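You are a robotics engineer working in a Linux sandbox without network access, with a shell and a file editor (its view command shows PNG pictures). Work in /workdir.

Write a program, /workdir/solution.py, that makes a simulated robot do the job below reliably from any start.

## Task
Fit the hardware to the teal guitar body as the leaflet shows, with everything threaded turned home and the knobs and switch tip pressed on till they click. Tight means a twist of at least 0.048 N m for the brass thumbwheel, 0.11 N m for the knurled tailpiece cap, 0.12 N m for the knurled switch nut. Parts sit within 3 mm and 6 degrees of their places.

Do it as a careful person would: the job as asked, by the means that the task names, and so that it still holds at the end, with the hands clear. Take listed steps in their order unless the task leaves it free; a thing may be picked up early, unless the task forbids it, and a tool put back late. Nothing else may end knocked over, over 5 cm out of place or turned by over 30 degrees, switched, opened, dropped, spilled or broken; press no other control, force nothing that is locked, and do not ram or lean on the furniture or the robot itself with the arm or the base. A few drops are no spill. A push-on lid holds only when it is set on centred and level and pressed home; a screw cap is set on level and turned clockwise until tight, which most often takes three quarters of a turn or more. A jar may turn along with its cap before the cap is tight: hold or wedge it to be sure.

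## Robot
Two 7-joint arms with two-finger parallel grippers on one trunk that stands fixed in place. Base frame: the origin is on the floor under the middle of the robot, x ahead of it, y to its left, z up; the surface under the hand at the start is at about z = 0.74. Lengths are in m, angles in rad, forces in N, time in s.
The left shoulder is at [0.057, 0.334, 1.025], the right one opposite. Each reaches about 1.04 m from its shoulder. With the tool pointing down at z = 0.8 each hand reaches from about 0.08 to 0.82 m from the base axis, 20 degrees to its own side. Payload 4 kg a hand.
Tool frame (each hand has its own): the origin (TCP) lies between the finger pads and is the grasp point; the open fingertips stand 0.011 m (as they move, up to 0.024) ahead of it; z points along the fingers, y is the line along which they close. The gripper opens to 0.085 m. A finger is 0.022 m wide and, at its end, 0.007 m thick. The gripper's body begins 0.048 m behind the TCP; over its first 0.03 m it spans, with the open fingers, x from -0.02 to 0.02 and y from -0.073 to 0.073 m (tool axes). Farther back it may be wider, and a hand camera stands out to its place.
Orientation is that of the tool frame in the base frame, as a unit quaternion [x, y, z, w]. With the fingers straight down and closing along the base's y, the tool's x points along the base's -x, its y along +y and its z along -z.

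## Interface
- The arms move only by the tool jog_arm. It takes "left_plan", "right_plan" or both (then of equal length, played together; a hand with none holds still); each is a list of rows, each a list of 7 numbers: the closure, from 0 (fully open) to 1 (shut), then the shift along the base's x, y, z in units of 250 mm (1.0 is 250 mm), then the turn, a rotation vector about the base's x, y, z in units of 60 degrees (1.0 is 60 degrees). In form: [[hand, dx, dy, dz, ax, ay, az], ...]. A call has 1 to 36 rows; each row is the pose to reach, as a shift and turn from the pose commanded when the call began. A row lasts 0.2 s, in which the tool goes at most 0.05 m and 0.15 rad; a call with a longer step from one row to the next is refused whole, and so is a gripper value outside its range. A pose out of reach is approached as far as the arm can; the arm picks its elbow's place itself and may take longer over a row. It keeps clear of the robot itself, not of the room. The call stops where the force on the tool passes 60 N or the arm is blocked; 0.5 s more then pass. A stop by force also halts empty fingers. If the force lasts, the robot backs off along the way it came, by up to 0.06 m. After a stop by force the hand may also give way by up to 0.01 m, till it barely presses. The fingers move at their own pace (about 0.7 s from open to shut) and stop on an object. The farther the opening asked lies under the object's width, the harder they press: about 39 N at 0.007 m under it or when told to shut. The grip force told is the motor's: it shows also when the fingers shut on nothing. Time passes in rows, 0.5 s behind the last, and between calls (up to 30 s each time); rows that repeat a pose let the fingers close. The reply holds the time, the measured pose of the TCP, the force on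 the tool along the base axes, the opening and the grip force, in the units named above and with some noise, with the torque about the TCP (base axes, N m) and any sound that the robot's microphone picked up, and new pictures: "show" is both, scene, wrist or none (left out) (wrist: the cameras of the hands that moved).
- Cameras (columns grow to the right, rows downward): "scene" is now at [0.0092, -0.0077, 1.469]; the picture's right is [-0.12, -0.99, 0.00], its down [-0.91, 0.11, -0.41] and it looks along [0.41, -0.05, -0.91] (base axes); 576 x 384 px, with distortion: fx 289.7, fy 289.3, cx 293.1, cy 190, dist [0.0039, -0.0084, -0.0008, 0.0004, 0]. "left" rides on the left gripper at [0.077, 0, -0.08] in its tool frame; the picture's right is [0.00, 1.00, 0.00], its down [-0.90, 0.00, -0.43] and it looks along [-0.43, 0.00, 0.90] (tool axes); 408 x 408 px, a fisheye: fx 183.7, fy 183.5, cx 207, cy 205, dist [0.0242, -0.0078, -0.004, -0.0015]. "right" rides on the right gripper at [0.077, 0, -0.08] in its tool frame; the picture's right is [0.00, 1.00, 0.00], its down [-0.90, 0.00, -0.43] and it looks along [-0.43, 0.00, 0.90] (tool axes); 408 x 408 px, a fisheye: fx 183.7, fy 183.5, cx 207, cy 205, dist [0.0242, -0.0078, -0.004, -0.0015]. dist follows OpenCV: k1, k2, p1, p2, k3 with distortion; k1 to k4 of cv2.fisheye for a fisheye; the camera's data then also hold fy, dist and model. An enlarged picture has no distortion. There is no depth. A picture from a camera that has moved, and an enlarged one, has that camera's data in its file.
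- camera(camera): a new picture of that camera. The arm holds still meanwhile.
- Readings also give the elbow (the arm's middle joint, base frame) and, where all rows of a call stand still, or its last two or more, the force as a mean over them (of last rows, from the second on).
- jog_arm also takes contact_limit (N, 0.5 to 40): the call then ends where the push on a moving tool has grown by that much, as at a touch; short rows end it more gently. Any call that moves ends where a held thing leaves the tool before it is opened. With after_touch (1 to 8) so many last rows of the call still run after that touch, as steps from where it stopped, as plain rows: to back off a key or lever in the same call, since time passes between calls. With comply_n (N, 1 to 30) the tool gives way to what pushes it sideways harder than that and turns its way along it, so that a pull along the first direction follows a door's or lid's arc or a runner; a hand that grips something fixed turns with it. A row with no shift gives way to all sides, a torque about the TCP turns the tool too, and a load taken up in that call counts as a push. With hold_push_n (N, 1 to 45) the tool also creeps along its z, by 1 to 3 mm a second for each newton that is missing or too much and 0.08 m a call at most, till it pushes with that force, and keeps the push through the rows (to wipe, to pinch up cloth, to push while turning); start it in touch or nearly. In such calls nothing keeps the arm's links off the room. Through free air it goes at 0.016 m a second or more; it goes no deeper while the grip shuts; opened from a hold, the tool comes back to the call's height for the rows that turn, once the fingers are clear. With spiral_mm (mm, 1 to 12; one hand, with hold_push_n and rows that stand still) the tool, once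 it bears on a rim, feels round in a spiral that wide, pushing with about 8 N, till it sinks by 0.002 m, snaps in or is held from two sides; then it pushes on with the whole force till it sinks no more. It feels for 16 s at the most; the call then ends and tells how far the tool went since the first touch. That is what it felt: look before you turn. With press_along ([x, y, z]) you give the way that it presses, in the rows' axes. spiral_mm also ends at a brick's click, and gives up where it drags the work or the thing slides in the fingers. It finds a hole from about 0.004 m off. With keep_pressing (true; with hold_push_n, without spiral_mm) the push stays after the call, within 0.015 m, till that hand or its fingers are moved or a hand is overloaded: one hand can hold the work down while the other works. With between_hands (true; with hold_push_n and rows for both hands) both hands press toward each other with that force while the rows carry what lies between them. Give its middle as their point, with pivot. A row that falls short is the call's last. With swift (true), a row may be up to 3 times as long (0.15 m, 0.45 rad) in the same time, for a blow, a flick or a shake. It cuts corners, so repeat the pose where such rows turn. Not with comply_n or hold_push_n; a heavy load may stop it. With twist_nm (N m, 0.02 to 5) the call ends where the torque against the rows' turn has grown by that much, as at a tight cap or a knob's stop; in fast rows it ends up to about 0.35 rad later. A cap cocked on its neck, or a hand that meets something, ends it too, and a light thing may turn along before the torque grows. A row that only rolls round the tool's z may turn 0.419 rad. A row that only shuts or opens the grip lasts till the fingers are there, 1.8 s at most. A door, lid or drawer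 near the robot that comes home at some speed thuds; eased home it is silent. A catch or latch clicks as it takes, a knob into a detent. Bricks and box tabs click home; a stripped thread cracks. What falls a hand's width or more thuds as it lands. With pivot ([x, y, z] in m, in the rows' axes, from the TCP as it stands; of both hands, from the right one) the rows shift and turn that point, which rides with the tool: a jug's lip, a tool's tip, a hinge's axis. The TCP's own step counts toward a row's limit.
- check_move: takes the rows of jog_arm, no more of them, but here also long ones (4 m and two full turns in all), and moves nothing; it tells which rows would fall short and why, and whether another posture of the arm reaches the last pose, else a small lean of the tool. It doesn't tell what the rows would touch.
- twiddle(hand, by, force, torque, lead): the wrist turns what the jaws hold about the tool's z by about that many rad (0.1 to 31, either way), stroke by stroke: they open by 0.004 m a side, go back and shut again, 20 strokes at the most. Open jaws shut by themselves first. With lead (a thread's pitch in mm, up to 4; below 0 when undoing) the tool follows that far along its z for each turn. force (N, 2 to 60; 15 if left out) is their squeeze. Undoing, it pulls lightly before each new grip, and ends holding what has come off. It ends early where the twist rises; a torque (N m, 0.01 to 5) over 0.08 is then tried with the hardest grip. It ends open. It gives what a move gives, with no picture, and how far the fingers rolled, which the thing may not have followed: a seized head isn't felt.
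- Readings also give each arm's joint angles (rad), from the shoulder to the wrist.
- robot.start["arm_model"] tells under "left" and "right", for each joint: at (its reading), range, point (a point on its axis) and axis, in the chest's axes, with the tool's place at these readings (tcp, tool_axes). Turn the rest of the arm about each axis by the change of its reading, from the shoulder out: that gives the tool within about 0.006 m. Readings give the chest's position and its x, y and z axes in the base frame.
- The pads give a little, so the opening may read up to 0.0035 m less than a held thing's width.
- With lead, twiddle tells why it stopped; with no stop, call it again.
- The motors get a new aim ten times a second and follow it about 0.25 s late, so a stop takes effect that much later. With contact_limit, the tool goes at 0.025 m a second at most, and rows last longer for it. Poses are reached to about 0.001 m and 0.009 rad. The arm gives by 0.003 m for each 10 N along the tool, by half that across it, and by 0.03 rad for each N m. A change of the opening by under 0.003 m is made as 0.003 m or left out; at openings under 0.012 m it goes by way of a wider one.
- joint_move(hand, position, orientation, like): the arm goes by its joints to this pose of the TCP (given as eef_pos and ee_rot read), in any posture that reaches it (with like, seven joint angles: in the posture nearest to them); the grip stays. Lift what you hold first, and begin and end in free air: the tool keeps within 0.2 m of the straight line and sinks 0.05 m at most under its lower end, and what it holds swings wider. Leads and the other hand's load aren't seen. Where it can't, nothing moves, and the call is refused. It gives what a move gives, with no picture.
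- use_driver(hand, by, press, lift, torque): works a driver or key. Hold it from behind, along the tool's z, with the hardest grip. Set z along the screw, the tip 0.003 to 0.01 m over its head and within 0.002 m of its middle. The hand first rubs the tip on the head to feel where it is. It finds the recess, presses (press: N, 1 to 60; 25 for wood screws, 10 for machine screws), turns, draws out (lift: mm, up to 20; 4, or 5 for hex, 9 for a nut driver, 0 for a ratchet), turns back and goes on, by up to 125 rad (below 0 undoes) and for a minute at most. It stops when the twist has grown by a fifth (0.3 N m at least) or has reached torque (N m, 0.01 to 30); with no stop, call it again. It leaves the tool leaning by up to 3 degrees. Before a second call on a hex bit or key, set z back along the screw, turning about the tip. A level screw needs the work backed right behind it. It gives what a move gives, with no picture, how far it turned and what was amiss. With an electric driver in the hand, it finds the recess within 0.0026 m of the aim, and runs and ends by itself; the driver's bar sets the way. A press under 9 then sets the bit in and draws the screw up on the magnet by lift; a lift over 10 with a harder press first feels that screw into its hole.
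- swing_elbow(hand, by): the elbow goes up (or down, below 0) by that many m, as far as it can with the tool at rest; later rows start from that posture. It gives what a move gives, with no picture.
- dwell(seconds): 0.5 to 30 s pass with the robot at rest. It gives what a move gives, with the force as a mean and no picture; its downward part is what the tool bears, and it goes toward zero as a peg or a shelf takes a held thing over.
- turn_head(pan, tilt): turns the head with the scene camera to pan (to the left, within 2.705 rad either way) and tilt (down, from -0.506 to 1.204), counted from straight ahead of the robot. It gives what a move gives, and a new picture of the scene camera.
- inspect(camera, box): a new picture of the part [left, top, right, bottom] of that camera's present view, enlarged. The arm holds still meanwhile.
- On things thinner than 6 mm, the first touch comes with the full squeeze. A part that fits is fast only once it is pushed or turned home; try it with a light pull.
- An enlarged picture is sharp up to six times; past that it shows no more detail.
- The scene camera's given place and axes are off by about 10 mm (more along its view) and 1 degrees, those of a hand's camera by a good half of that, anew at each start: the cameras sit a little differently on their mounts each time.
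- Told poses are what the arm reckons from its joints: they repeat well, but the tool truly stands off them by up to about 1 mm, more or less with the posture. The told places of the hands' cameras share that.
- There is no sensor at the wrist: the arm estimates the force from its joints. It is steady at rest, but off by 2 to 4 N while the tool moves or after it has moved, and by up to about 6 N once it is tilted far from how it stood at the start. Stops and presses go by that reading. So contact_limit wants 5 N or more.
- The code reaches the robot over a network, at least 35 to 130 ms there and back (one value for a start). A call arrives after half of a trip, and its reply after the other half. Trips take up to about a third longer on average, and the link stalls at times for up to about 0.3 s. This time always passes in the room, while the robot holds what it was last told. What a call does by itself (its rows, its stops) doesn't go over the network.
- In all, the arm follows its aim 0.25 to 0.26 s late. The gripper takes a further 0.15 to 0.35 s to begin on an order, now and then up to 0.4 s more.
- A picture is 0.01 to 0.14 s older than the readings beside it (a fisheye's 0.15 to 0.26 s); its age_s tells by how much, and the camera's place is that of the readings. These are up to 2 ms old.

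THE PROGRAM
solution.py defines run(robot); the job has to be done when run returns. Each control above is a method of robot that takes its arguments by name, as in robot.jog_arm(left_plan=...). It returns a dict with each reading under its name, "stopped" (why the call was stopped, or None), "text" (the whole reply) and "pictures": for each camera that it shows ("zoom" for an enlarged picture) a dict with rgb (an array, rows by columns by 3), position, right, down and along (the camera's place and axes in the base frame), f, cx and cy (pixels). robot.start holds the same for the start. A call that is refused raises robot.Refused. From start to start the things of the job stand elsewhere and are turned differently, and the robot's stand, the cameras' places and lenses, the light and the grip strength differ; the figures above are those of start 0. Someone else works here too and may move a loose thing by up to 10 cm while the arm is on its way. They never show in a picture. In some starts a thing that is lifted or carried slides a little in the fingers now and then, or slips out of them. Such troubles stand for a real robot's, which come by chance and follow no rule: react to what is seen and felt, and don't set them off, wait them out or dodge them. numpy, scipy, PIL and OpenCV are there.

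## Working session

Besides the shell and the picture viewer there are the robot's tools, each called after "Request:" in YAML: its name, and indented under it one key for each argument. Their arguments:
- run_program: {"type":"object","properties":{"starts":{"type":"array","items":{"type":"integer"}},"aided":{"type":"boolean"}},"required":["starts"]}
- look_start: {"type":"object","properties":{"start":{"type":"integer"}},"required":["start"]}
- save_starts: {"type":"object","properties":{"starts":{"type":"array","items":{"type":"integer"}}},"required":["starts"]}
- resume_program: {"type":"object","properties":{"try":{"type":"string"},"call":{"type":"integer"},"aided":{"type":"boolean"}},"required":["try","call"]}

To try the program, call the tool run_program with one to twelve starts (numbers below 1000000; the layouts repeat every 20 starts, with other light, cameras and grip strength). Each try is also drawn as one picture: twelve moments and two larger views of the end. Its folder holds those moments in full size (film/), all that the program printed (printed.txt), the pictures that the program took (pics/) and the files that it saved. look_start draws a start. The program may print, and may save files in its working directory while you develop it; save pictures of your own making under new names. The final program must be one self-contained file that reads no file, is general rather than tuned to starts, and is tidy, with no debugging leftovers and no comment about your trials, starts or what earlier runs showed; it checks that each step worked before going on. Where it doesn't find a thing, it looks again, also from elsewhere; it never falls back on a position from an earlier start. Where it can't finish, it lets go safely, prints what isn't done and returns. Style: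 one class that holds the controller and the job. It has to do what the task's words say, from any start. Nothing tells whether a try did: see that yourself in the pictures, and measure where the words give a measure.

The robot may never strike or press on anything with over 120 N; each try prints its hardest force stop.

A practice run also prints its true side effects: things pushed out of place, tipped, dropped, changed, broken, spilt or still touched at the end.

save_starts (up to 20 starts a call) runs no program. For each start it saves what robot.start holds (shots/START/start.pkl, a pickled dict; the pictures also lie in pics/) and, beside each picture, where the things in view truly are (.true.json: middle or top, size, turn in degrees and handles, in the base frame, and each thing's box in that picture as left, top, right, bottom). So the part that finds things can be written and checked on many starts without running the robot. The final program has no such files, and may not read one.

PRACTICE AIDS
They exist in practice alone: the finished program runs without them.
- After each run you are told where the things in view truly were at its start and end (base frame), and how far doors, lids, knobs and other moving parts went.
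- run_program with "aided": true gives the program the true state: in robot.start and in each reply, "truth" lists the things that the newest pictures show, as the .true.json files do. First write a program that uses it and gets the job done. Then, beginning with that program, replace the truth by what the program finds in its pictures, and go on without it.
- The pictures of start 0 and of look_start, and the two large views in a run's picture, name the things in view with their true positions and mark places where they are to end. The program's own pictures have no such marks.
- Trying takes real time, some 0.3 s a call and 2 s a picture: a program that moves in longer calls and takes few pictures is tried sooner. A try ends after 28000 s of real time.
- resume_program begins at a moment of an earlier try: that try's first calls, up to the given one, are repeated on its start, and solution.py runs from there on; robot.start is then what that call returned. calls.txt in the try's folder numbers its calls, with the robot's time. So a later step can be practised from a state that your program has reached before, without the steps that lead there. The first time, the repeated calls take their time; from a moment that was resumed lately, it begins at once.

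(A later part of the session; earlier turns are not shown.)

```bash
cd /workdir; cat src/job.py src/end.py devtail.py
```

```text
    # ------------------------------------------------------------ setting in place

    def place_of(self, seat):
        """A seat's pose on the bench. A ring goes round its pickup wherever in the cavity that sits."""
        place = self.body @ seat.pose
        if seat.kind is RING:
            for under in self.seats:
                if under.part and under.kind in (BLACK, SILVER) and (under.pose[:2, 3] == seat.pose[:2, 3]).all():
                    turn = wrap(heading((inverse(place) @ under.part.pose)[:3, 0]), math.pi)
                    place = placed(place @ spin(z=turn), (*middle_of(under.kind, under.part.pose)[:2], place[2, 3]))
        return place

    def laid_on(self, seat):
        """Where a part comes to rest when it is only laid on its seat."""
        return shift(z=seat.rest - seat.pose[2, 3]) @ self.place_of(seat)

    def plan_entry(self, hand, seat, in_hand, span, angles=None):
        """The tool's pose when it lets a part go on its seat, turned to leave the hand most room."""
        skin, laid, options = gripper_skin(span), self.laid_on(seat), []
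        for angle in angles or np.arange(0, 2 * math.pi, math.pi / 12 if seat.kind.round else math.pi):
            tool = laid @ spin(z=angle) @ inverse(in_hand)
            above = max(self.body[2, 3] + 0.5 - apply(tool, skin)[:, 2].min(), 0)
            if above < max(seat.entry - seat.rest - 2, 0.5) and tool[2, 2] < -0.85:
                options.append(Record(tool=shift(z=above) @ tool, widths=(span + 8, span), angle=angle,
                                      foot=seat.rest + above, cost=0))
        return self.choose(hand, options)

    def sight_seat(self, views, seat, search, carried=()):
        """Brings the body's pose, and that of a pickup in the seat, up to date. Tells whether the views bear it out."""
        spot = seat.pose[:3, 3]
        body, fit = self.fit_body(views, spot, 60, search, carried)
        self.note("target", apply(body, spot) - apply(self.body, spot), math.degrees(turn_of(body @ inverse(self.body))[2]), "fit", fit)
        self.show("target", views[-2:], [(BODY, body)])
        if fit < 0.4 or support([sight(views[-1], BODY, body, others=[*carried, *self.fitted()])], {"thing": body}) < 0.25:
            return False
        self.move_body(body)
        for under in self.seats:
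            if seat.kind is RING and under.part and under.kind in (BLACK, SILVER) and (under.pose[:2, 3] == spot[:2]).all():
                under.part.pose, fit = fit_part(under.kind, under.part.pose, views, LEVEL, others=[(BODY, body), *carried])
                self.note("pickup", twist_of(inverse(self.body @ under.pose) @ under.part.pose), fit)
        return True

    def mouth_of(self, seat):
        """The corners of the space through which a part goes onto its seat."""
        a, b = seat.kind.half
        return apply(self.body @ shift(*seat.pose[:2, 3]), list(itertools.product((-a, a), (-b, b), (0, seat.entry))))

    def view_seat(self, hand, seat, part):
        """Close views of a seat from the hand, still empty, turned as it will bring the part."""
        grasp, entry = self.plan_grasp(hand, part), None
        if grasp and grasp.direct:
            entry = self.plan_entry(hand, seat, inverse(grasp.tool) @ part.pose, grasp.widths[1])
        self.open_to(hand, FULL_OPEN)
        for attempt in range(2):
            if attempt:
                self.refind_body(hand)
            mouth = self.mouth_of(seat)
            views = self.views_round(hand, mouth, split_yaw(entry.tool)[0] if entry else easy_yaw(hand, mouth[0]), 10)
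            if self.sight_seat(views, seat, 5):
                return views
        raise Setback(f"the place for the {seat.kind.name} wasn't made out")

    def line_up(self, hand, seat, views):
        """Brings the held part over its seat, with both in one picture. Gives the plan for lowering it."""
        part, kind = self.held[hand], seat.kind
        top = max([seat.entry] + [s.z[-1] for s in FITTINGS if norm(s.at - seat.pose[:2, 3]) < 3])
        for _ in range(4):
            entry = self.plan_entry(hand, seat, part.in_hand, part.span)
            if entry is None:
                break
            self.carry(hand, shift(z=top + 9 - entry.foot) @ entry.tool)
            view = self.look(hand, np.vstack([self.mouth_of(seat), outline_of(kind, self.tool(hand) @ part.in_hand)]), 8)
            if self.fit_held(hand, view) < 2.5:
                if not self.sight_seat(views + [view], seat, 0, [(kind.solids, view.tool @ part.in_hand)]):
                    raise Setback("the body has moved")
                entry = self.plan_entry(hand, seat, part.in_hand, part.span, [entry.angle])
                if entry:
                    return entry
        raise Setback(f"the {kind.name} can't go on as it is held")

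    def circle(self, hand, radius):
        """Rubs the held part round on what it stands on, so that it can slip in."""
        centre = self.aim[hand]
        rows = [shift(radius * min(i / 3, 1) * math.cos(i * 0.7), radius * min(i / 3, 1) * math.sin(i * 0.7), -3) @ centre for i in range(12)]
        self.jog(hand, rows + [shift(z=-3) @ centre, shift(z=-1) @ centre])

    def insert(self, hand, seat, entry):
        """Lowers the held part onto its seat, feeling round for the way in where it catches, and lets it go."""
        part, kind, clicks = self.held[hand], seat.kind, self.clicks
        self.move(hand, shift(z=seat.entry + 3 - entry.foot) @ entry.tool, pace=0.15)
        self.note("over entry", twist_of(inverse(entry.tool) @ self.tool(hand)) * [1, 1, 1, 57, 57, 57], "yaw", split_yaw(entry.tool)[0])
        shallow, threaded = seat.entry - entry.foot < 2, bool(seat.twist and kind.flips)
        for radius in (0, 1.2, 2.0, 2.8, 3.6):
            if radius:
                self.circle(hand, radius)
            self.feel(hand, placed(self.aim[hand], (*self.aim[hand][:2, 3], entry.tool[2, 3] - 2 - 2.5 * threaded)), 1.8, 1)
            foot = entry.foot + self.tool(hand)[2, 3] - entry.tool[2, 3]
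            self.note("lowered", radius, "foot", foot, "wanted", entry.foot, self.tool(hand)[:2, 3] - entry.tool[:2, 3], self.state[hand + "_ft_force"], self.width(hand))
            entered = foot < (entry.foot + 1.5 if shallow else seat.entry - 1.3)
            if entered and (radius or (foot < entry.foot + 1.8 and not shallow)):
                break
        if not entered or not self.holding(hand):
            raise Setback(f"the {kind.name} didn't go on")
        if threaded and foot < seat.rest - 2.4:
            part.in_hand, part.sided = righted(kind, part.in_hand), True
            raise Setback(f"the {kind.name} slides over its thread and must be turned over")
        if kind is TIP:
            start = self.aim[hand]
            self.jog(hand, [shift(z=z) @ start for z in np.linspace(0, seat.pose[2, 3] - 8 - foot, 8)])
            self.note("pushed", entry.foot + self.tool(hand)[2, 3] - entry.tool[2, 3], self.state[hand + "_ft_force"], self.clicks - clicks)
            self.jog(hand, [placed(start, (*start[:2, 3], self.tool(hand)[2, 3]))])
        self.let_go(hand)
        self.lay(seat, part, entry.angle)
        seat.felt = seat.pressed and self.clicks > clicks
        seat.fast |= seat.felt

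    def lay(self, seat, part, angle=0.0):
        """Takes a part to lie on its seat."""
        part.pose, part.sided = self.laid_on(seat) @ spin(z=angle), False
        seat.part, seat.fast, seat.felt = part, seat.rest == seat.pose[2, 3], False

    def unseat(self, seat, why):
        """Takes a part to be loose again."""
        seat.part.misses += 1
        seat.part = None
        raise Setback(f"the {seat.kind.name} {why}")

    # ------------------------------------------------------------ making fast

    def screw(self, hand, seat):
        """Turns a threaded part down in long light strokes, then tightens it till the wrist feels the twist."""
        part, span = seat.part, seat.kind.span
        spot = (*part.pose[:2, 3], self.body[2, 3] + seat.tips + tip_reach(span))
        centre = upright(spot, easy_yaw(hand, spot))
        self.open_to(hand, span + 8)
        self.travel(hand, self.raised(hand, centre, 3, 2))
        centre = centre @ spin(z=-SIDE[hand] * self.state[hand + "_joint angles"][6])
        self.move(hand, placed(centre, self.aim[hand][:3, 3]))
        if self.feel(hand, centre, 4) > 2:
            raise Setback(f"the fingers didn't get round the {seat.kind.name}")
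        loose, light = self.closure[hand], 1 - (span - 3.5) / FULL_OPEN
        rolls = [(a, 0, loose) for a in 0.385 * np.arange(1, 8)] + [(2.695, 0, light), (2.695, -1, light)]
        rolls += [(a, -1, light) for a in 0.385 * np.arange(6, -8, -1)] + [(-2.695, -1, loose), (-2.695, 0, loose)]
        rolls += [(a, 0, loose) for a in 0.385 * np.arange(-6, 1)]
        for _ in range(5 if part.pose[2, 3] > self.body[2, 3] + seat.pose[2, 3] + 1.5 else 0):
            start = self.aim[hand]
            stopped = self.jog(hand, [start @ shift(z=-down) @ spin(z=-a) for a, down, _ in rolls], [grip for *_, grip in rolls])
            self.note("strokes", stopped, self.tool(hand)[:3, 3] - centre[:3, 3], self.state[hand + "_joint angles"][6], self.state[hand + "_ft_force"])
            if stopped:
                raise Setback(f"turning the {seat.kind.name} was stopped: {stopped}")
        part.pose = placed(part.pose, (*part.pose[:2, 3], self.body[2, 3] + seat.pose[2, 3]))
        stops = 0
        for _ in range(6):
            stopped = self.act("twiddle", hand=hand, by=8.0, force=15, torque=seat.twist, lead=0.3) or ""
            self.aim[hand] = self.tool(hand)
            stops = stops + 1 if "twist" in stopped else 0
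            if stops == 2:
                break
        self.open_to(hand, span + 9)
        self.back_off(hand, 35)
        if stops < 2:
            raise Setback(f"the {seat.kind.name} didn't come tight")
        seat.felt = True

    def press(self, hand, seat):
        """Pushes a knob or the tip on with the shut fingertips till it clicks."""
        part = seat.part
        spot = (*part.pose[:2, 3], self.body[2, 3] + seat.pose[2, 3] + seat.kind.height + tip_reach(0))
        home = upright(spot, split_yaw(self.aim[hand])[0])
        self.travel(hand, self.raised(hand, home, 6, 12))
        self.grip(hand, 0)
        clicks = self.clicks
        short = self.feel(hand, shift(z=-3.2) @ home, 2, 1)
        self.note("touched top", self.tool(hand)[2, 3] - home[2, 3], short)
        if short < 0.8:
            self.lose(part)
            self.unseat(seat, "has come off")
        for depth in (11, 4, 4, 4, 4, 4):
            stopped = self.jog(hand, [shift(z=-min(2.5 * i, depth)) @ self.aim[hand] for i in range(1, depth // 2 + 2)])
            self.note("pressed", self.tool(hand)[2, 3] - home[2, 3], self.state[hand + "_ft_force"], self.clicks - clicks, stopped)
            if stopped or self.clicks > clicks or self.state[hand + "_ft_force"][2] > 40:
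                break
        sunk = self.tool(hand)[2, 3] < home[2, 3] - 0.3
        self.back_off(hand, 55)
        self.open_to(hand, 40)
        seat.felt = self.clicks > clicks
        if not seat.felt and not sunk:
            raise Setback(f"the {seat.kind.name} didn't click")

    def misplacement(self, kind, T, place):
        """How far off a place a part is, as a share of what is allowed."""
        off = inverse(place) @ righted(kind, T)
        turned = 0 if kind.round else wrap(heading(off[:3, 0]), math.pi)
        return max(norm(middle_of(kind, off) - UP * kind.height / 2) / 3, math.degrees(math.hypot(tilt_of(off), turned)) / 6)

    def check(self, hand, seat):
        """Looks whether a part sits in its place. One that doesn't counts as loose again."""
        part, kind = seat.part, seat.kind
        place = seat.pose if seat.fast else shift(*seat.pose[:2, 3], seat.rest)
        part.pose = placed(part.pose, (*part.pose[:2, 3], self.body[2, 3] + place[2, 3]))
        outline, yaw = outline_of(kind, part.pose), split_yaw(self.aim[hand])[0]
        self.open_to(hand, max(kind.span + 14, 40))
        self.station(hand, middle_of(kind, part.pose) + apply(spin(z=yaw), (45, 0, 160)), yaw)
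        views = [self.look(hand, outline, 12)]
        others = [([BODY[0]] + RECESSES, self.body)] + self.fitted(seat)
        pose, fit = fit_part(kind, part.pose, views, LEVEL, others=others)
        self.note("checked", twist_of(inverse(self.body @ place) @ pose)[:3], self.misplacement(kind, pose, self.body @ place), "fit", fit, "colour", off_colour(kind, colour_of(kind, pose, views)))
        self.show("check", views, [(kind.solids, pose)])
        if fit < 0.72 or self.misplacement(kind, pose, self.body @ place) > 0.6:
            views += self.views_round(hand, outline, yaw, 25)
            body, body_fit = self.fit_body(views, seat.pose[:3, 3], 80, 4)
            if body_fit > 0.5:
                self.move_body(body)
            pose, fit = settle(kind, part.pose, views, [self.body[2, 3] + place[2, 3]], others)
            self.note("checked again", twist_of(inverse(self.body @ place) @ pose) * [1, 1, 1, 57, 57, 57], self.misplacement(kind, pose, self.body @ place), "fit", fit, body_fit)
            self.show("recheck", views, [(kind.solids, pose)])
        if seat.felt:
            return
        if fit < 0.62:
            self.lose(part)
            self.unseat(seat, "isn't in its place")
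        part.pose = pose
        if self.misplacement(kind, pose, self.body @ place) > 0.9:
            self.unseat(seat, "doesn't sit right")

    # ------------------------------------------------------------ the job

    def recover(self, hand):
        """Brings a hand out of a setback: clear of the work, with nothing between its fingers."""
        self.rest(1.5)
        part = self.held[hand]
        if part and not self.holding(hand):
            part.last_pose, part.sided, self.held[hand] = self.tool(hand) @ part.in_hand, False, None
            self.dropped = part
        if self.held[hand] is None:
            self.grip(hand, max(self.width(hand) + 6, part.span + 4 if part else 0))
        if self.headroom([apply(self.tool(hand), self.bulk(hand))], [10]).min() < 12 or part:
            self.back_off(hand)
        if self.held[hand]:
            self.unwind(hand)
            self.set_down(hand)

    def next_part(self, hand, kind):
        """A loose part of that kind: first one that has gone astray, else the easiest to take."""
        loose = [p for p in self.loose() if p.kind is kind]
        astray = [p for p in loose if p.last_pose is not None]
        known = [p for p in loose if p.pose is not None]
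        part = min(astray or known or loose, key=lambda p: p.misses + (0 if p.pose is None else tilt_of(p.pose)))
        if part.pose is None:
            self.search(hand, part)
        return part

    def fit(self, hand, seat):
        """Takes a seat as far on toward done as it goes."""
        part, self.dropped = self.dropped, None
        if part and part.kind is seat.kind and norm((part.last_pose - self.place_of(seat))[:2, 3]) < 15:
            self.lay(seat, part)
            self.check(hand, seat)
        if seat.part is None:
            part = self.next_part(hand, seat.kind)
            views = self.view_seat(hand, seat, part) if tilt_of(part.pose) < 0.8 else None
            if not self.pick(hand, part) or views is None:
                return self.set_down(hand)
            self.insert(hand, seat, self.line_up(hand, seat, views))
        if not seat.fast:
            (self.press if seat.pressed else self.screw)(hand, seat)
            seat.fast = True
        self.check(hand, seat)
        seat.done = True

    def persist(self, hand, step, done, attempts):
        """Repeats a step till it is done, recovering from each setback."""
        shaken = False
        for _ in range(attempts):
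            try:
                if shaken:
                    self.recover(hand)
                shaken = False
                self.take_turn(hand)
                step()
            except (Setback, ValueError, cv2.error) as setback:
                print(f"Setback: {setback}.")
                self.note("SETBACK", setback, "" if isinstance(setback, Setback) else traceback.format_exc())
                shaken = True
            if not shaken and done():
                return True
        return False

    def get_ready(self, hand):
        if hand == HANDS[0]:
            self.find_body(hand)
        self.calibrate(hand)
        if not self.fixtures:
            self.station(hand, (*(self.body[:2, 3] + (40, 0)), self.table + 380), lean=-0.8)
            self.fixtures += find_leaflet(self.look(hand), self.body, self.table)
        self.take_stock(hand)

    def work(self):
        for hand in HANDS:
            if not self.persist(hand, lambda: self.get_ready(hand), lambda: True, 3):
                return
        for seat in self.seats:
            hand = seat.kind.hand
            self.note("=====", seat.kind.name, self.seats.index(seat))
            if not self.persist(hand, lambda: self.fit(hand, seat), lambda: seat.done, 16):
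                self.persist(hand, lambda: self.recover(hand), lambda: True, 2)
                return

    def finish(self):
        """Takes both hands clear and tells what is left undone."""
        for hand in sorted(self.working):
            self.persist(hand, lambda: self.park(hand), lambda: True, 3)
        undone = [seat.kind.name for seat in self.seats if not seat.done]
        print("Not done: " + ", ".join(undone) + "." if undone else "All parts are fitted.")


def run(robot):
    job = GuitarJob(robot)
    job.work()
    job.finish()


import pickle, time, traceback
np.set_printoptions(precision=2, suppress=True, linewidth=220)
LOG = open('log.txt', 'w'); T0 = time.time(); SHOWN = []; CALLS = [0]
def pack(v): return {k: (vars(x) if k == 'lens' else x) for k, x in vars(v).items() if k not in ('image', 'field')}
def _note(self, *words):
    text = ' '.join(f'{w:.2f}' if isinstance(w, float) else f'{w[0]:.2f} {w[1]}' if isinstance(w, tuple) and len(w) == 2 and isinstance(w[1], np.ndarray) else str(w) for w in words)
    print(f"[{self.state['time']:.0f}s {time.time() - T0:.0f}r #{CALLS[0]}]", text, file=LOG, flush=True)
def _show(self, tag, views, items):
    ims = []
    for v in views:
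        im = np.ascontiguousarray(cv2.resize(v.rgb[:, :, ::-1], (408, 408)))
        for sol, T in items:
            for u in project(v.lens, apply(inverse(v.camera) @ T, sight(v, sol, T, step=2.0).points)) * 408 / np.array(v.lens.size):
                if abs(u).max() < 1e4: cv2.circle(im, (int(u[0] * 8), int(u[1] * 8)), 4, (255, 0, 255), -1, cv2.LINE_AA, 3)
        ims.append(im)
    name = f"{len(SHOWN):03d}_{tag}"; SHOWN.append(name)
    cv2.imwrite(name + '.jpg', np.hstack(ims), [1, 88])
    pickle.dump(dict(views=[{**pack(v), 'rgb': cv2.imencode('.jpg', v.rgb, [1, 97, cv2.IMWRITE_JPEG_SAMPLING_FACTOR, cv2.IMWRITE_JPEG_SAMPLING_FACTOR_444])[1]} for v in views], poses=[T for _, T in items], job=snapshot(self)), open(name + '.pkl', 'wb'))
    self.note('  ->', name)
def snapshot(j):
    P = {id(p): i for i, p in enumerate(j.parts)}
    return dict(correction=j.correction, bias=j.bias, aim=j.aim, closure=j.closure, table=j.table, body=j.body, boards=j.boards, fixtures=j.fixtures, working=j.working, nudged=j.nudged,
        held={h: P.get(id(p)) for h, p in j.held.items()}, parts=[{k: v for k, v in vars(p).items() if k != 'kind'} for p in j.parts],
        dropped=P.get(id(j.dropped)), seats=[(P.get(id(s.part)), s.fast, s.done) for s in j.seats], calls=CALLS[0], time=j.state['time'], mirages=[(k.name, s) for k, s in j.mirages])
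def restore(j, d):
    for k in ('correction', 'bias', 'aim', 'closure', 'table', 'body', 'boards', 'fixtures', 'working', 'nudged'): setattr(j, k, d[k])
    for p, v in zip(j.parts, d['parts']): vars(p).update(v)
    j.held = {h: None if i is None else j.parts[i] for h, i in d['held'].items()}
    for s, (i, fast, done) in zip(j.seats, d['seats']): s.part, s.fast, s.done = None if i is None else j.parts[i], fast, done
    return j
def _reply(self, name):
    lines = [l for l in self.state['text'].split('chest axes')[-1].split('\n')[1:] if l and 'so far' not in l and 'head pan' not in l and "force on the tool changed" not in l]
    if lines: self.note('   ', name, lines)
_call = GuitarJob.call
def _counted(self, name, **a):
    r = _call(self, name, **a); CALLS[0] += 1; return r
GuitarJob.note, GuitarJob.show, GuitarJob.note_reply, GuitarJob.call = _note, _show, _reply, _counted
```

```bash
cd /workdir; cat src/fit.py src/find.py
```

```text
# ---------------------------------------------------------------- fitting models to pictures
#
# A sighting holds a view, edge samples of a model, and the chain of poses that carries the samples into the
# camera's frame. A link of the chain is a fixed pose or the name of one that is sought.

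def chained(chain, sought):
    T = np.eye(4)
    for link in chain:
        T = T @ (sought[link] if isinstance(link, str) else link)
    return T


def behind_boxes(boxes, eye, points):
    ray = points - eye
    ray = np.where(np.abs(ray) < 1e-9, 1e-9, ray)[:, None]
    a, b = (boxes[:, 0] - eye) / ray, (boxes[:, 1] - eye) / ray
    enter, leave = np.minimum(a, b).max(axis=2), np.maximum(a, b).min(axis=2)
    return ((enter < leave) & (enter < 0.995) & (leave > 0)).any(axis=1)


def sight(view, solids, T, chain=("thing",), step=1.5, others=()):
    """The edges of solids at pose T that this view can show, as a sighting of the poses in `chain`."""
    eye = apply(inverse(T), view.camera[:3, 3])
    points, tangents = all_edges(solids, eye, step)
    keep = in_frame(view.lens, project(view.lens, apply(inverse(view.camera) @ T, points)), -30)
    points, tangents = points[keep], tangents[keep]
    keep = ~hidden(solids, points, eye)
    for other, at in others:
        M = inverse(at) @ T
        keep &= ~hidden(other, apply(M, points), apply(M, eye), margin=0.3)
    M = inverse(view.tool) @ T
    keep &= ~behind_boxes(gripper_boxes(view.width), apply(M, eye), apply(M, points))
    return Record(view=view, points=points[keep], tangents=tangents[keep], chain=[inverse(view.camera), *chain])


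def image_edges(view, M, points, tangents):
    """The samples in the camera's frame, their pixels, the edges' normals there, and which of them can be used."""
    seen = apply(M, points)
    pixels = project(view.lens, seen)
    run = project(view.lens, seen + 0.1 * tangents @ M[:3, :3].T) - pixels
    length = np.linalg.norm(run, axis=1)
    usable = in_frame(view.lens, pixels, 4) & (seen[:, 2] > 20)
    usable &= length > 0.03 * view.lens.fx / np.linalg.norm(seen, axis=1)
    return seen, pixels, run[:, ::-1] * (1, -1) / np.maximum(length, 1e-9)[:, None], usable


def edge_terms(sighting, M, reach):
    """For each usable sample: where it is, how its pixel follows it, how far off its edge lies, and a weight."""
    view = sighting.view
    seen, pixels, normals, usable = image_edges(view, M, sighting.points, sighting.tangents)
    if usable.sum() < 3:
        return None
    seen, pixels, normals = seen[usable], pixels[usable], normals[usable]
    slope = np.column_stack([((project(view.lens, seen + d) - pixels) * normals).sum(axis=1) / 0.01 for d in 0.01 * np.eye(3)])
    scale = np.linalg.norm(slope, axis=1)
    span = np.maximum(reach * scale, 1.5)
    strength, offset = edge_strength(view, pixels, normals, int(min(np.median(span), 40)) + 1)
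    best = np.arange(len(seen)), (strength ** 2 * np.exp(-0.5 * (offset / (0.6 * span[:, None])) ** 2)).argmax(axis=1)
    miss, strength = offset[best], strength[best]
    return Record(seen=seen, slope=slope, miss=miss, usable=usable,
                  weight=strength ** 2 / (1 + (miss / (0.35 * span)) ** 2) ** 2,
                  support=np.minimum(1.25 * strength, 1) * np.exp(-0.5 * (miss / np.maximum(0.4 * scale, 1.0)) ** 2))


def adjust(sightings, sought, priors, reaches):
    """Moves the sought poses till the models' edges lie on those in the pictures, looking less far each round.

    `priors` gives for each of them a pose and its spread along and about that pose's own axes.
    """
    sought = dict(sought)
    column = {name: slice(6 * i, 6 * i + 6) for i, name in enumerate(priors)}
    for reach in reaches:
        A, b = np.zeros((6 * len(priors),) * 2), np.zeros(6 * len(priors))
        for name, (centre, spread) in priors.items():
            stiffness = np.diag(1 / np.square(spread)) if np.ndim(spread) == 1 else spread
            A[column[name], column[name]] += stiffness
            b[column[name]] += stiffness @ twist_of(inverse(sought[name]) @ centre)
        for s in sightings:
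            terms = edge_terms(s, chained(s.chain, sought), reach)
            if terms is None:
                continue
            J = np.zeros((len(terms.miss), len(b)))
            for i, link in enumerate(s.chain):
                if isinstance(link, str) and link in column:
                    M = chained(s.chain[:i + 1], sought)
                    slope = terms.slope @ M[:3, :3]
                    J[:, column[link]] = np.c_[slope, np.cross(apply(inverse(M), terms.seen), slope)]
            weight = terms.weight / max(1.0, reach ** 2)
            A += J.T @ (J * weight[:, None])
            b += J.T @ (weight * terms.miss)
        step = np.linalg.solve(A, b)
        for name in priors:
            sought[name] = sought[name] @ pose(step[column[name]][:3], step[column[name]][3:])
    return sought


def support(sightings, sought):
    """The share of the models' edges that the pictures bear out."""
    terms = [edge_terms(s, chained(s.chain, sought), 0.6) for s in sightings]
    found = [t.support for t in terms if t is not None]
    return float(np.concatenate(found).sum() / max(sum(map(len, found)), 20)) if found else 0.0


def edge_field(view, angle, tolerance):
    """How strongly each pixel has an edge with its normal at `angle` within `tolerance` pixels."""
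    if not hasattr(view, "field"):
        gx, gy = (cv2.Sobel(view.image, cv2.CV_32F, *d) / 8 for d in ((1, 0), (0, 1)))
        c, s = (cv2.GaussianBlur(v.sum(axis=2), (0, 0), 1.0) for v in (gx * gx - gy * gy, 2 * gx * gy))
        power = np.hypot(c, s) + 1e-6
        level = np.sqrt(power)
        ridge = level > 0.8 * cv2.dilate(level, np.ones((3, 3), np.uint8))
        clear = np.maximum(level - 0.8 * view.grain - 0.5, 0) * ridge
        view.field = c / power, s / power, clear / (clear + 1.5 + view.grain)
    c, s, clear = view.field
    field = clear * np.clip(2.2 * (c * math.cos(2 * angle) + s * math.sin(2 * angle)) - 1.0, 0, 1)
    size = 2 * max(int(round(tolerance)), 1) + 1
    field = cv2.dilate(field.astype(np.float32), cv2.getStructuringElement(cv2.MORPH_ELLIPSE, (size, size)))
    return cv2.blur(field, (size // 2 * 2 - 1,) * 2)


def best_move(sightings, sought, name, turns, shifts, tolerance):
    """Tries every turn with every shift on one sought pose, in its own axes, and gives the best."""
    scores = np.zeros((len(turns), len(shifts)))
    for s in sightings:
        distance = np.linalg.norm(apply(chained(s.chain, sought), s.points), axis=1).mean() if len(s.points) else 1e9
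        fields = np.stack([edge_field(s.view, k * math.pi / 8, tolerance * s.view.lens.fx / distance) for k in range(8)])
        lead = chained(s.chain[:[isinstance(link, str) and link == name for link in s.chain].index(True) + 1], sought)
        for i, turn in enumerate(turns):
            M = chained(s.chain, {**sought, name: sought[name] @ turn})
            seen, _, normals, _ = image_edges(s.view, M, s.points, s.tangents)
            bins = np.round(np.arctan2(normals[:, 1], normals[:, 0]) * 8 / math.pi).astype(int) % 8
            pixels = project(s.view.lens, (seen + (shifts @ lead[:3, :3].T)[:, None]).astype(np.float32))
            u, v = np.clip(np.round(pixels), 0, np.array(s.view.lens.size) - 1).astype(int).transpose(2, 0, 1)
            scores[i] += (fields[bins, v, u] * in_frame(s.view.lens, pixels)).sum(axis=1)
    i, j = np.unravel_index(scores.argmax(), scores.shape)
    return sought[name] @ shift(*shifts[j]) @ turns[i]


def lattice(x, y, z, step):
    axes = [step * np.arange(-int(n / step), int(n / step) + 1) for n in (x, y, z)]
    return np.stack(np.meshgrid(*axes), axis=-1).reshape(-1, 3)




# ---------------------------------------------------------------- searching the bench
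#
# A chart lays pictures from several places flat on the bench. An edge at some height falls on the same spot
# from all of them only in the chart's layer for that height.

MARGIN = 60
FREE, LEVEL, STEADY = (4, 4, 4, 0.2, 0.2, 0.1), (4, 4, 1, 3e-4, 3e-4, 0.1), (3, 3, 0.4, 0.003, 0.003, 0.03)


def chart_of(views, low, high, level):
    low, size = np.floor(low) - MARGIN, np.ceil(np.subtract(high, low)).astype(int) + 2 * MARGIN
    x, y = np.meshgrid(*(low[i] + np.arange(2 * size[i], dtype=np.float32) / 2 for i in (0, 1)), indexing="ij")
    ground, stations = np.dstack([x, y, np.full_like(x, level)]), {}
    for view in views:
        M = inverse(view.camera)
        rows, columns = np.nonzero(in_frame(view.lens, project(view.lens, apply(M, ground[::16, ::16]))))
        if not len(rows):
            continue
        part = tuple(slice(max(16 * v.min() - 16, 0), 16 * v.max() + 32) for v in (rows, columns))
        pixels = project(view.lens, apply(M, ground[part]))
        flat, seen = Record(image=sample(view.image, pixels), grain=view.grain), in_frame(view.lens, pixels, 4)
        fields = stations.setdefault(view.stop, (view.camera[:3, 3], np.zeros((8, *size), np.float32)))[1]
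        for k in range(8):
            field = (edge_field(flat, -k * math.pi / 8, 2) * seen)[::2, ::2]
            kept = fields[k, part[0].start // 2:, part[1].start // 2:][:field.shape[0], :field.shape[1]]
            np.maximum(kept, field, out=kept)
    for _, fields in stations.values():
        fields -= 0.6 * np.stack([cv2.GaussianBlur(f, (0, 0), 4) for f in fields])
    return Record(low=low, size=size, level=level, stations=list(stations.values()), layers={})


def layer(chart, z):
    if z not in chart.layers:
        total = np.zeros((8, *chart.size), np.float32)
        for eye, fields in chart.stations:
            scale = (eye[2] - chart.level) / (eye[2] - z)
            x, y = (eye[:2] - chart.low) * (1 - scale)
            for k in range(8):
                total[k] += cv2.warpAffine(fields[k], np.array([[scale, 0, y], [0, scale, x]]), tuple(chart.size[::-1]),
                                           flags=cv2.INTER_LINEAR | cv2.WARP_INVERSE_MAP)
        chart.layers[z] = (total * (120 / len(chart.stations))).astype(np.int8)
    return chart.layers[z]


def match(chart, points, tangents, margin):
    """For each spot of the chart, how well it shows these edges when they are shifted there."""
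    rows, columns = chart.size - 2 * margin
    total = np.zeros((rows, columns), np.int16)
    bins = np.round(np.arctan2(tangents[:, 1], tangents[:, 0]) * 8 / math.pi).astype(int) % 8
    for (i, j), z, k in zip(np.round(points[:, :2]).astype(int) + margin, np.round(points[:, 2] / 2) * 2, bins):
        total += layer(chart, z)[k, i:i + rows, j:j + columns]
    return total * np.float32(1 / (120 * len(points)))


def best_matches(chart, points, tangents, turns, count, apart, margin=np.array([MARGIN, MARGIN])):
    best, which = np.full(chart.size - 2 * margin, -1, np.float32), np.zeros(chart.size - 2 * margin, int)
    for n, M in enumerate(turns):
        score = match(chart, apply(M, points), tangents @ M[:3, :3].T, margin)
        np.putmask(which, score > best, n)
        np.maximum(best, score, out=best)
    found = []
    for _ in range(count):
        i, j = np.unravel_index(best.argmax(), best.shape)
        found.append(shift(*(chart.low + margin + (i, j))) @ turns[which[i, j]])
        cv2.circle(best, (int(j), int(i)), int(apart), -1, -1)
    return found


def middle_of(kind, T):
    return apply(T, (0, 0, kind.height / 2))


def outline_of_solids(solids, T):
    return apply(T, np.vstack([rim_samples(s, k, 3.0)[0] for s in solids if not s.hollow for k in range(len(s.z))]))


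def outline_of(kind, T):
    """Points on a part's outer edges."""
    if not hasattr(kind, "outline"):
        kind.outline = outline_of_solids(kind.solids, np.eye(4))
    return apply(T, kind.outline)


def filling_of(kind, T):
    """Points all through a part."""
    points = lattice(*kind.half, kind.height / 2, min(kind.half[1] / 7, kind.height / 4)) + (0, 0, kind.height / 2)
    return apply(T, points[inside(kind.solids, points, -0.7)][::3])


def tilt_of(T):
    return math.acos(min(1.0, max(-1.0, T[2, 2])))


def resting(kind, tilt, pitch=0):
    """A part tipped about its length and across it, with its middle over the origin and its lowest point at height 0."""
    T = spin(y=math.radians(pitch)) @ spin(x=math.radians(tilt)) @ shift(z=-kind.height / 2)
    return shift(z=-outline_of(kind, T)[:, 2].min()) @ T


def seen_from_above(kind, T, count=56):
    """The nearly level edges that a part shows from above."""
    eye = apply(inverse(T), (0, 0, 2000))
    points, tangents = all_edges(kind.solids, eye, 1.0)
    keep = ~hidden(kind.solids, points, eye, -0.4) & (np.abs(tangents @ T[2, :3]) < 0.6)
    pick = np.unique(np.linspace(0, keep.sum() - 1, count).astype(int))
    return apply(T, points[keep][pick]), tangents[keep][pick] @ T[:3, :3].T


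def attitudes(kind, effort):
    """The tilts and pitches at which to seek a part: as laid out, also as fallen, or leaning on something."""
    if effort < 2:
        return [(tilt, 0) for tilt in (kind.rests if effort else kind.usual)]
    tilts = range(0, 181, 20) if kind.round else range(0, 180 if kind.flips else 360, 30)
    return list(itertools.product(tilts, (0,) if kind.round else (0, 18, -18)))


def candidates(chart, kind, tilt, pitch, floors, count):
    """The likeliest places for a kind of part in one attitude."""
    rest = resting(kind, tilt, pitch)
    points, tangents = seen_from_above(kind, rest)
    span = 180 if not kind.round else 360 if tilt % 180 else 1
    turns = [shift(z=z) @ spin(z=a) for z in floors for a in np.radians(np.arange(0, span, 15 if kind.round else 3))]
    return [T @ rest for T in best_matches(chart, points, tangents, turns, count, max(kind.half[1], 6))]


def showing(views, kind, T):
    """From each place, the view that shows a part best, and another if it is cut off in that."""
    points, ranked = outline_of(kind, T), {}
    for view in views:
        seen = apply(inverse(view.camera), points)
        share, sharpness = in_frame(view.lens, project(view.lens, seen)).mean(), view.lens.fx / max(seen[0, 2], 1)
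        if share > 0.2 and sharpness > 0.7:
            ranked.setdefault(view.stop, []).append((share * sharpness, share, view))
    ranked = [sorted(some, key=lambda entry: -entry[0]) for some in ranked.values()]
    return [entry[2] for some in ranked for entry in some[:1 if some[0][1] > 0.85 else 2]]


def fit_part(kind, T, views, spread=FREE, reaches=(3, 2.2, 1.5, 1, 0.7), others=()):
    """A part's pose fitted to views from where it is roughly known, and how well they bear it out."""
    centre = shift(*middle_of(kind, T))
    link, found = inverse(centre) @ T, {"thing": centre}
    stiffness = np.diag(np.array(spread) ** -2.0)
    if kind.round:
        stiffness[3:, 3:] += 1e6 * np.outer(T[:3, 2], T[:3, 2])
    for some in (reaches[:2], reaches[2:]):
        seen = [sight(view, kind.solids, found["thing"] @ link, ("thing", link), 1.2 if kind.round else 2.5, others)
                for view in views]
        found = adjust(seen, found, {"thing": (centre, stiffness)}, some)
    return found["thing"] @ link, support(seen, found)


def colour_of(kind, T, views):
    """A part's red, green and blue in the view that shows it with the least glare."""
    points, colours = filling_of(kind, T), [np.full(3, 255.0)]
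    for view in views:
        pixels = project(view.lens, apply(inverse(view.camera), points))
        if in_frame(view.lens, pixels).mean() > 0.2:
            colours.append(np.median(sample(view.image, pixels[in_frame(view.lens, pixels)]), axis=0))
    return min(colours, key=sum) + 1


def off_colour(kind, colour):
    """From 0 if a colour suits a kind of part, to 1 if it can't be one."""
    (low, high), value = np.array(TONES[kind.tone]).T, np.array([colour[0] / 250, *(colour[1:] / colour[0])])
    return float(min(np.maximum(np.maximum(low - value, value - high), 0).sum() / 0.15, 1))


def lying_level(kind, T, tilt, floor):
    """The pose nearest to T in which a part rests squarely on a floor."""
    way = heading(T[:3, 2]) + math.pi / 2 if kind.round and 0 < tilt < 180 else heading(T[:3, 0])
    if not kind.round and tilt % 180 and T[2, 1] < 0:
        way += math.pi
    return shift(*middle_of(kind, T)[:2], floor) @ spin(z=way) @ resting(kind, tilt)


def settle(kind, T, views, floors, others=()):
    """Fits a part from each way in which it may be resting near T: the best pose and its support."""
    tilt = min(kind.rests, key=lambda rest: abs(rest - math.degrees(tilt_of(T))))
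    tilts = [rest for rest in kind.rests if rest != TIPPED and (rest == tilt or not kind.round)]
    tries = [(T, FREE)] + [(lying_level(kind, T, rest, floor), LEVEL) for floor in floors for rest in tilts]
    if not kind.round:
        middle = shift(*middle_of(kind, T)[:2], floors[0] + kind.height / 2 + 5)
        flat = inverse(middle) @ lying_level(kind, T, tilt, floors[0] + 5)
        tries += [(middle @ spin(0.15 * math.cos(a), 0.15 * math.sin(a)) @ flat, FREE) for a in np.arange(8) * math.pi / 4]
    fits = [(*fit_part(kind, start, views, spread, others=others), spread is LEVEL) for start, spread in tries]
    return max(fits, key=lambda fit: fit[1] + 0.04 * fit[2] + kind.bonus * (tilt_of(fit[0]) < 0.8))[:2]


def overlap(a, b):
    """Whether two parts cover some of the same bench."""
    hulls = [cv2.convexHull(np.float32(outline_of(p.kind, p.pose)[:, :2])) for p in (a, b)]
    return cv2.intersectConvexConvex(*hulls)[0] > 0.2 * min(map(cv2.contourArea, hulls))


def floors_for(kind, floors):
    """The heights at which a kind of part may rest: the flat ones come on little stands."""
    return floors + [floors[0] + BOARD_HEIGHT + STAND_HEIGHT] * (kind.height < 7)


def find_parts(chart, views, wanted, floors, possible, effort, least):
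    """Picks out the wanted kinds of part in a chart, where it is `possible` for them to be and they fit at `least` so well."""
    pool = []
    for kind in {kind.name: kind for kind in wanted}.values():
        levels = floors_for(kind, floors) + [floors[0] + 4] * (not kind.round)
        heights = np.arange(floors[0], max(floors) + 27, 5.0) if effort == 2 else levels
        for tilt, pitch in attitudes(kind, effort):
            for T in candidates(chart, kind, tilt, pitch, heights, (10 if kind.round else 5) // max(effort, 1)):
                part, near = Record(kind=kind, pose=T, levels=levels, settled=False), showing(views, kind, T)
                if near and off_colour(kind, colour_of(kind, T, near)) < 1:
                    part.pose, part.support = fit_part(kind, T, near)
                    part.doubt = (0.4 * off_colour(kind, colour_of(kind, part.pose, near))
                                  + 0.04 * (tilt > 0) + 0.12 * (tilt == 180) - kind.bonus * (tilt in kind.usual))
                    pool.append(part)
    found, wanted = [], [kind.name for kind in wanted]
    while pool:
        part = max(pool, key=lambda p: p.support - p.doubt + 0.15 * (not p.settled))
        if not part.settled:
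            part.pose, part.support = settle(part.kind, part.pose, showing(views, part.kind, part.pose), part.levels)
            part.settled = True
            continue
        if part.support - part.doubt < least:
            break
        pool = [p for p in pool if p is not part]
        if possible(part.kind, part.pose):
            found.append(part)
            wanted.remove(part.kind.name)
            pool = [p for p in pool if p.kind.name in wanted and not overlap(p, part)]
    return found


def find_board(chart, views, table):
    points, tangents = rim_samples(BOARD[0], 1, 6.0)
    turns = [shift(z=table) @ spin(z=a) for a in np.radians(np.arange(-7, 7.1, 0.7))]
    T = best_matches(chart, points, tangents, turns, 1, 1, np.array([176, 124]))[0]
    seen = [sight(view, BOARD, T, step=4.0) for view in views]
    found = adjust(seen, {"thing": T}, {"thing": (T, [4, 4, 2, 1e-5, 1e-5, 0.02])}, (2, 1.5, 1, 0.7))
    return found["thing"], support(seen, found)


def prism(points, berth=0.0):
    return cv2.convexHull(np.float32(points[:, :2]))[:, 0], points[:, 2].max(), berth


def find_leaflet(view, body, table):
    """The wedge that the leaflet stands on, as a flight of prisms."""
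    T = shift(body[0, 3] + 215, body[1, 3], table)
    seen = [sight(view, LEAFLET, T @ LEAFLET_LEAN, ("stand", LEAFLET_LEAN), 8.0)]
    turns = [spin(z=a) for a in np.radians(np.arange(-18, 18.1, 1))]
    T = best_move(seen, {"stand": T}, "stand", turns, lattice(80, 120, 0, 4.0), 3.0)
    T = adjust(seen, {"stand": T}, {"stand": (T, [5, 5, 2, 1e-4, 1e-4, 0.03])}, (6, 4, 3, 2))["stand"]
    return [prism(apply(T, [(x, y, z + 24) for x in (0.577 * z, 180) for y in (-211, 211)]), 5.0) for z in range(0, 265, 24)]


def find_rag(views, low, high, table):
    """The outline of the red rag, if the views show it within a rectangle."""
    x, y = np.meshgrid(np.arange(low[0], high[0], 4.0), np.arange(low[1], high[1], 4.0), indexing="ij")
    ground, red = np.dstack([x, y, np.full(x.shape, table + 10)]), np.zeros(x.shape, bool)
    for view in views:
        pixels = project(view.lens, apply(inverse(view.camera), ground))
        r, g, b = (sample(view.image, pixels) + 3).transpose(2, 0, 1)
        red |= (r > 1.6 * g) & (g < 1.35 * b) & in_frame(view.lens, pixels)
    red = cv2.morphologyEx(np.uint8(red), cv2.MORPH_OPEN, np.ones((6, 6), np.uint8)) > 0
    return [prism(ground[red] + UP * RAG_HEIGHT)] if red.any() else []
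```

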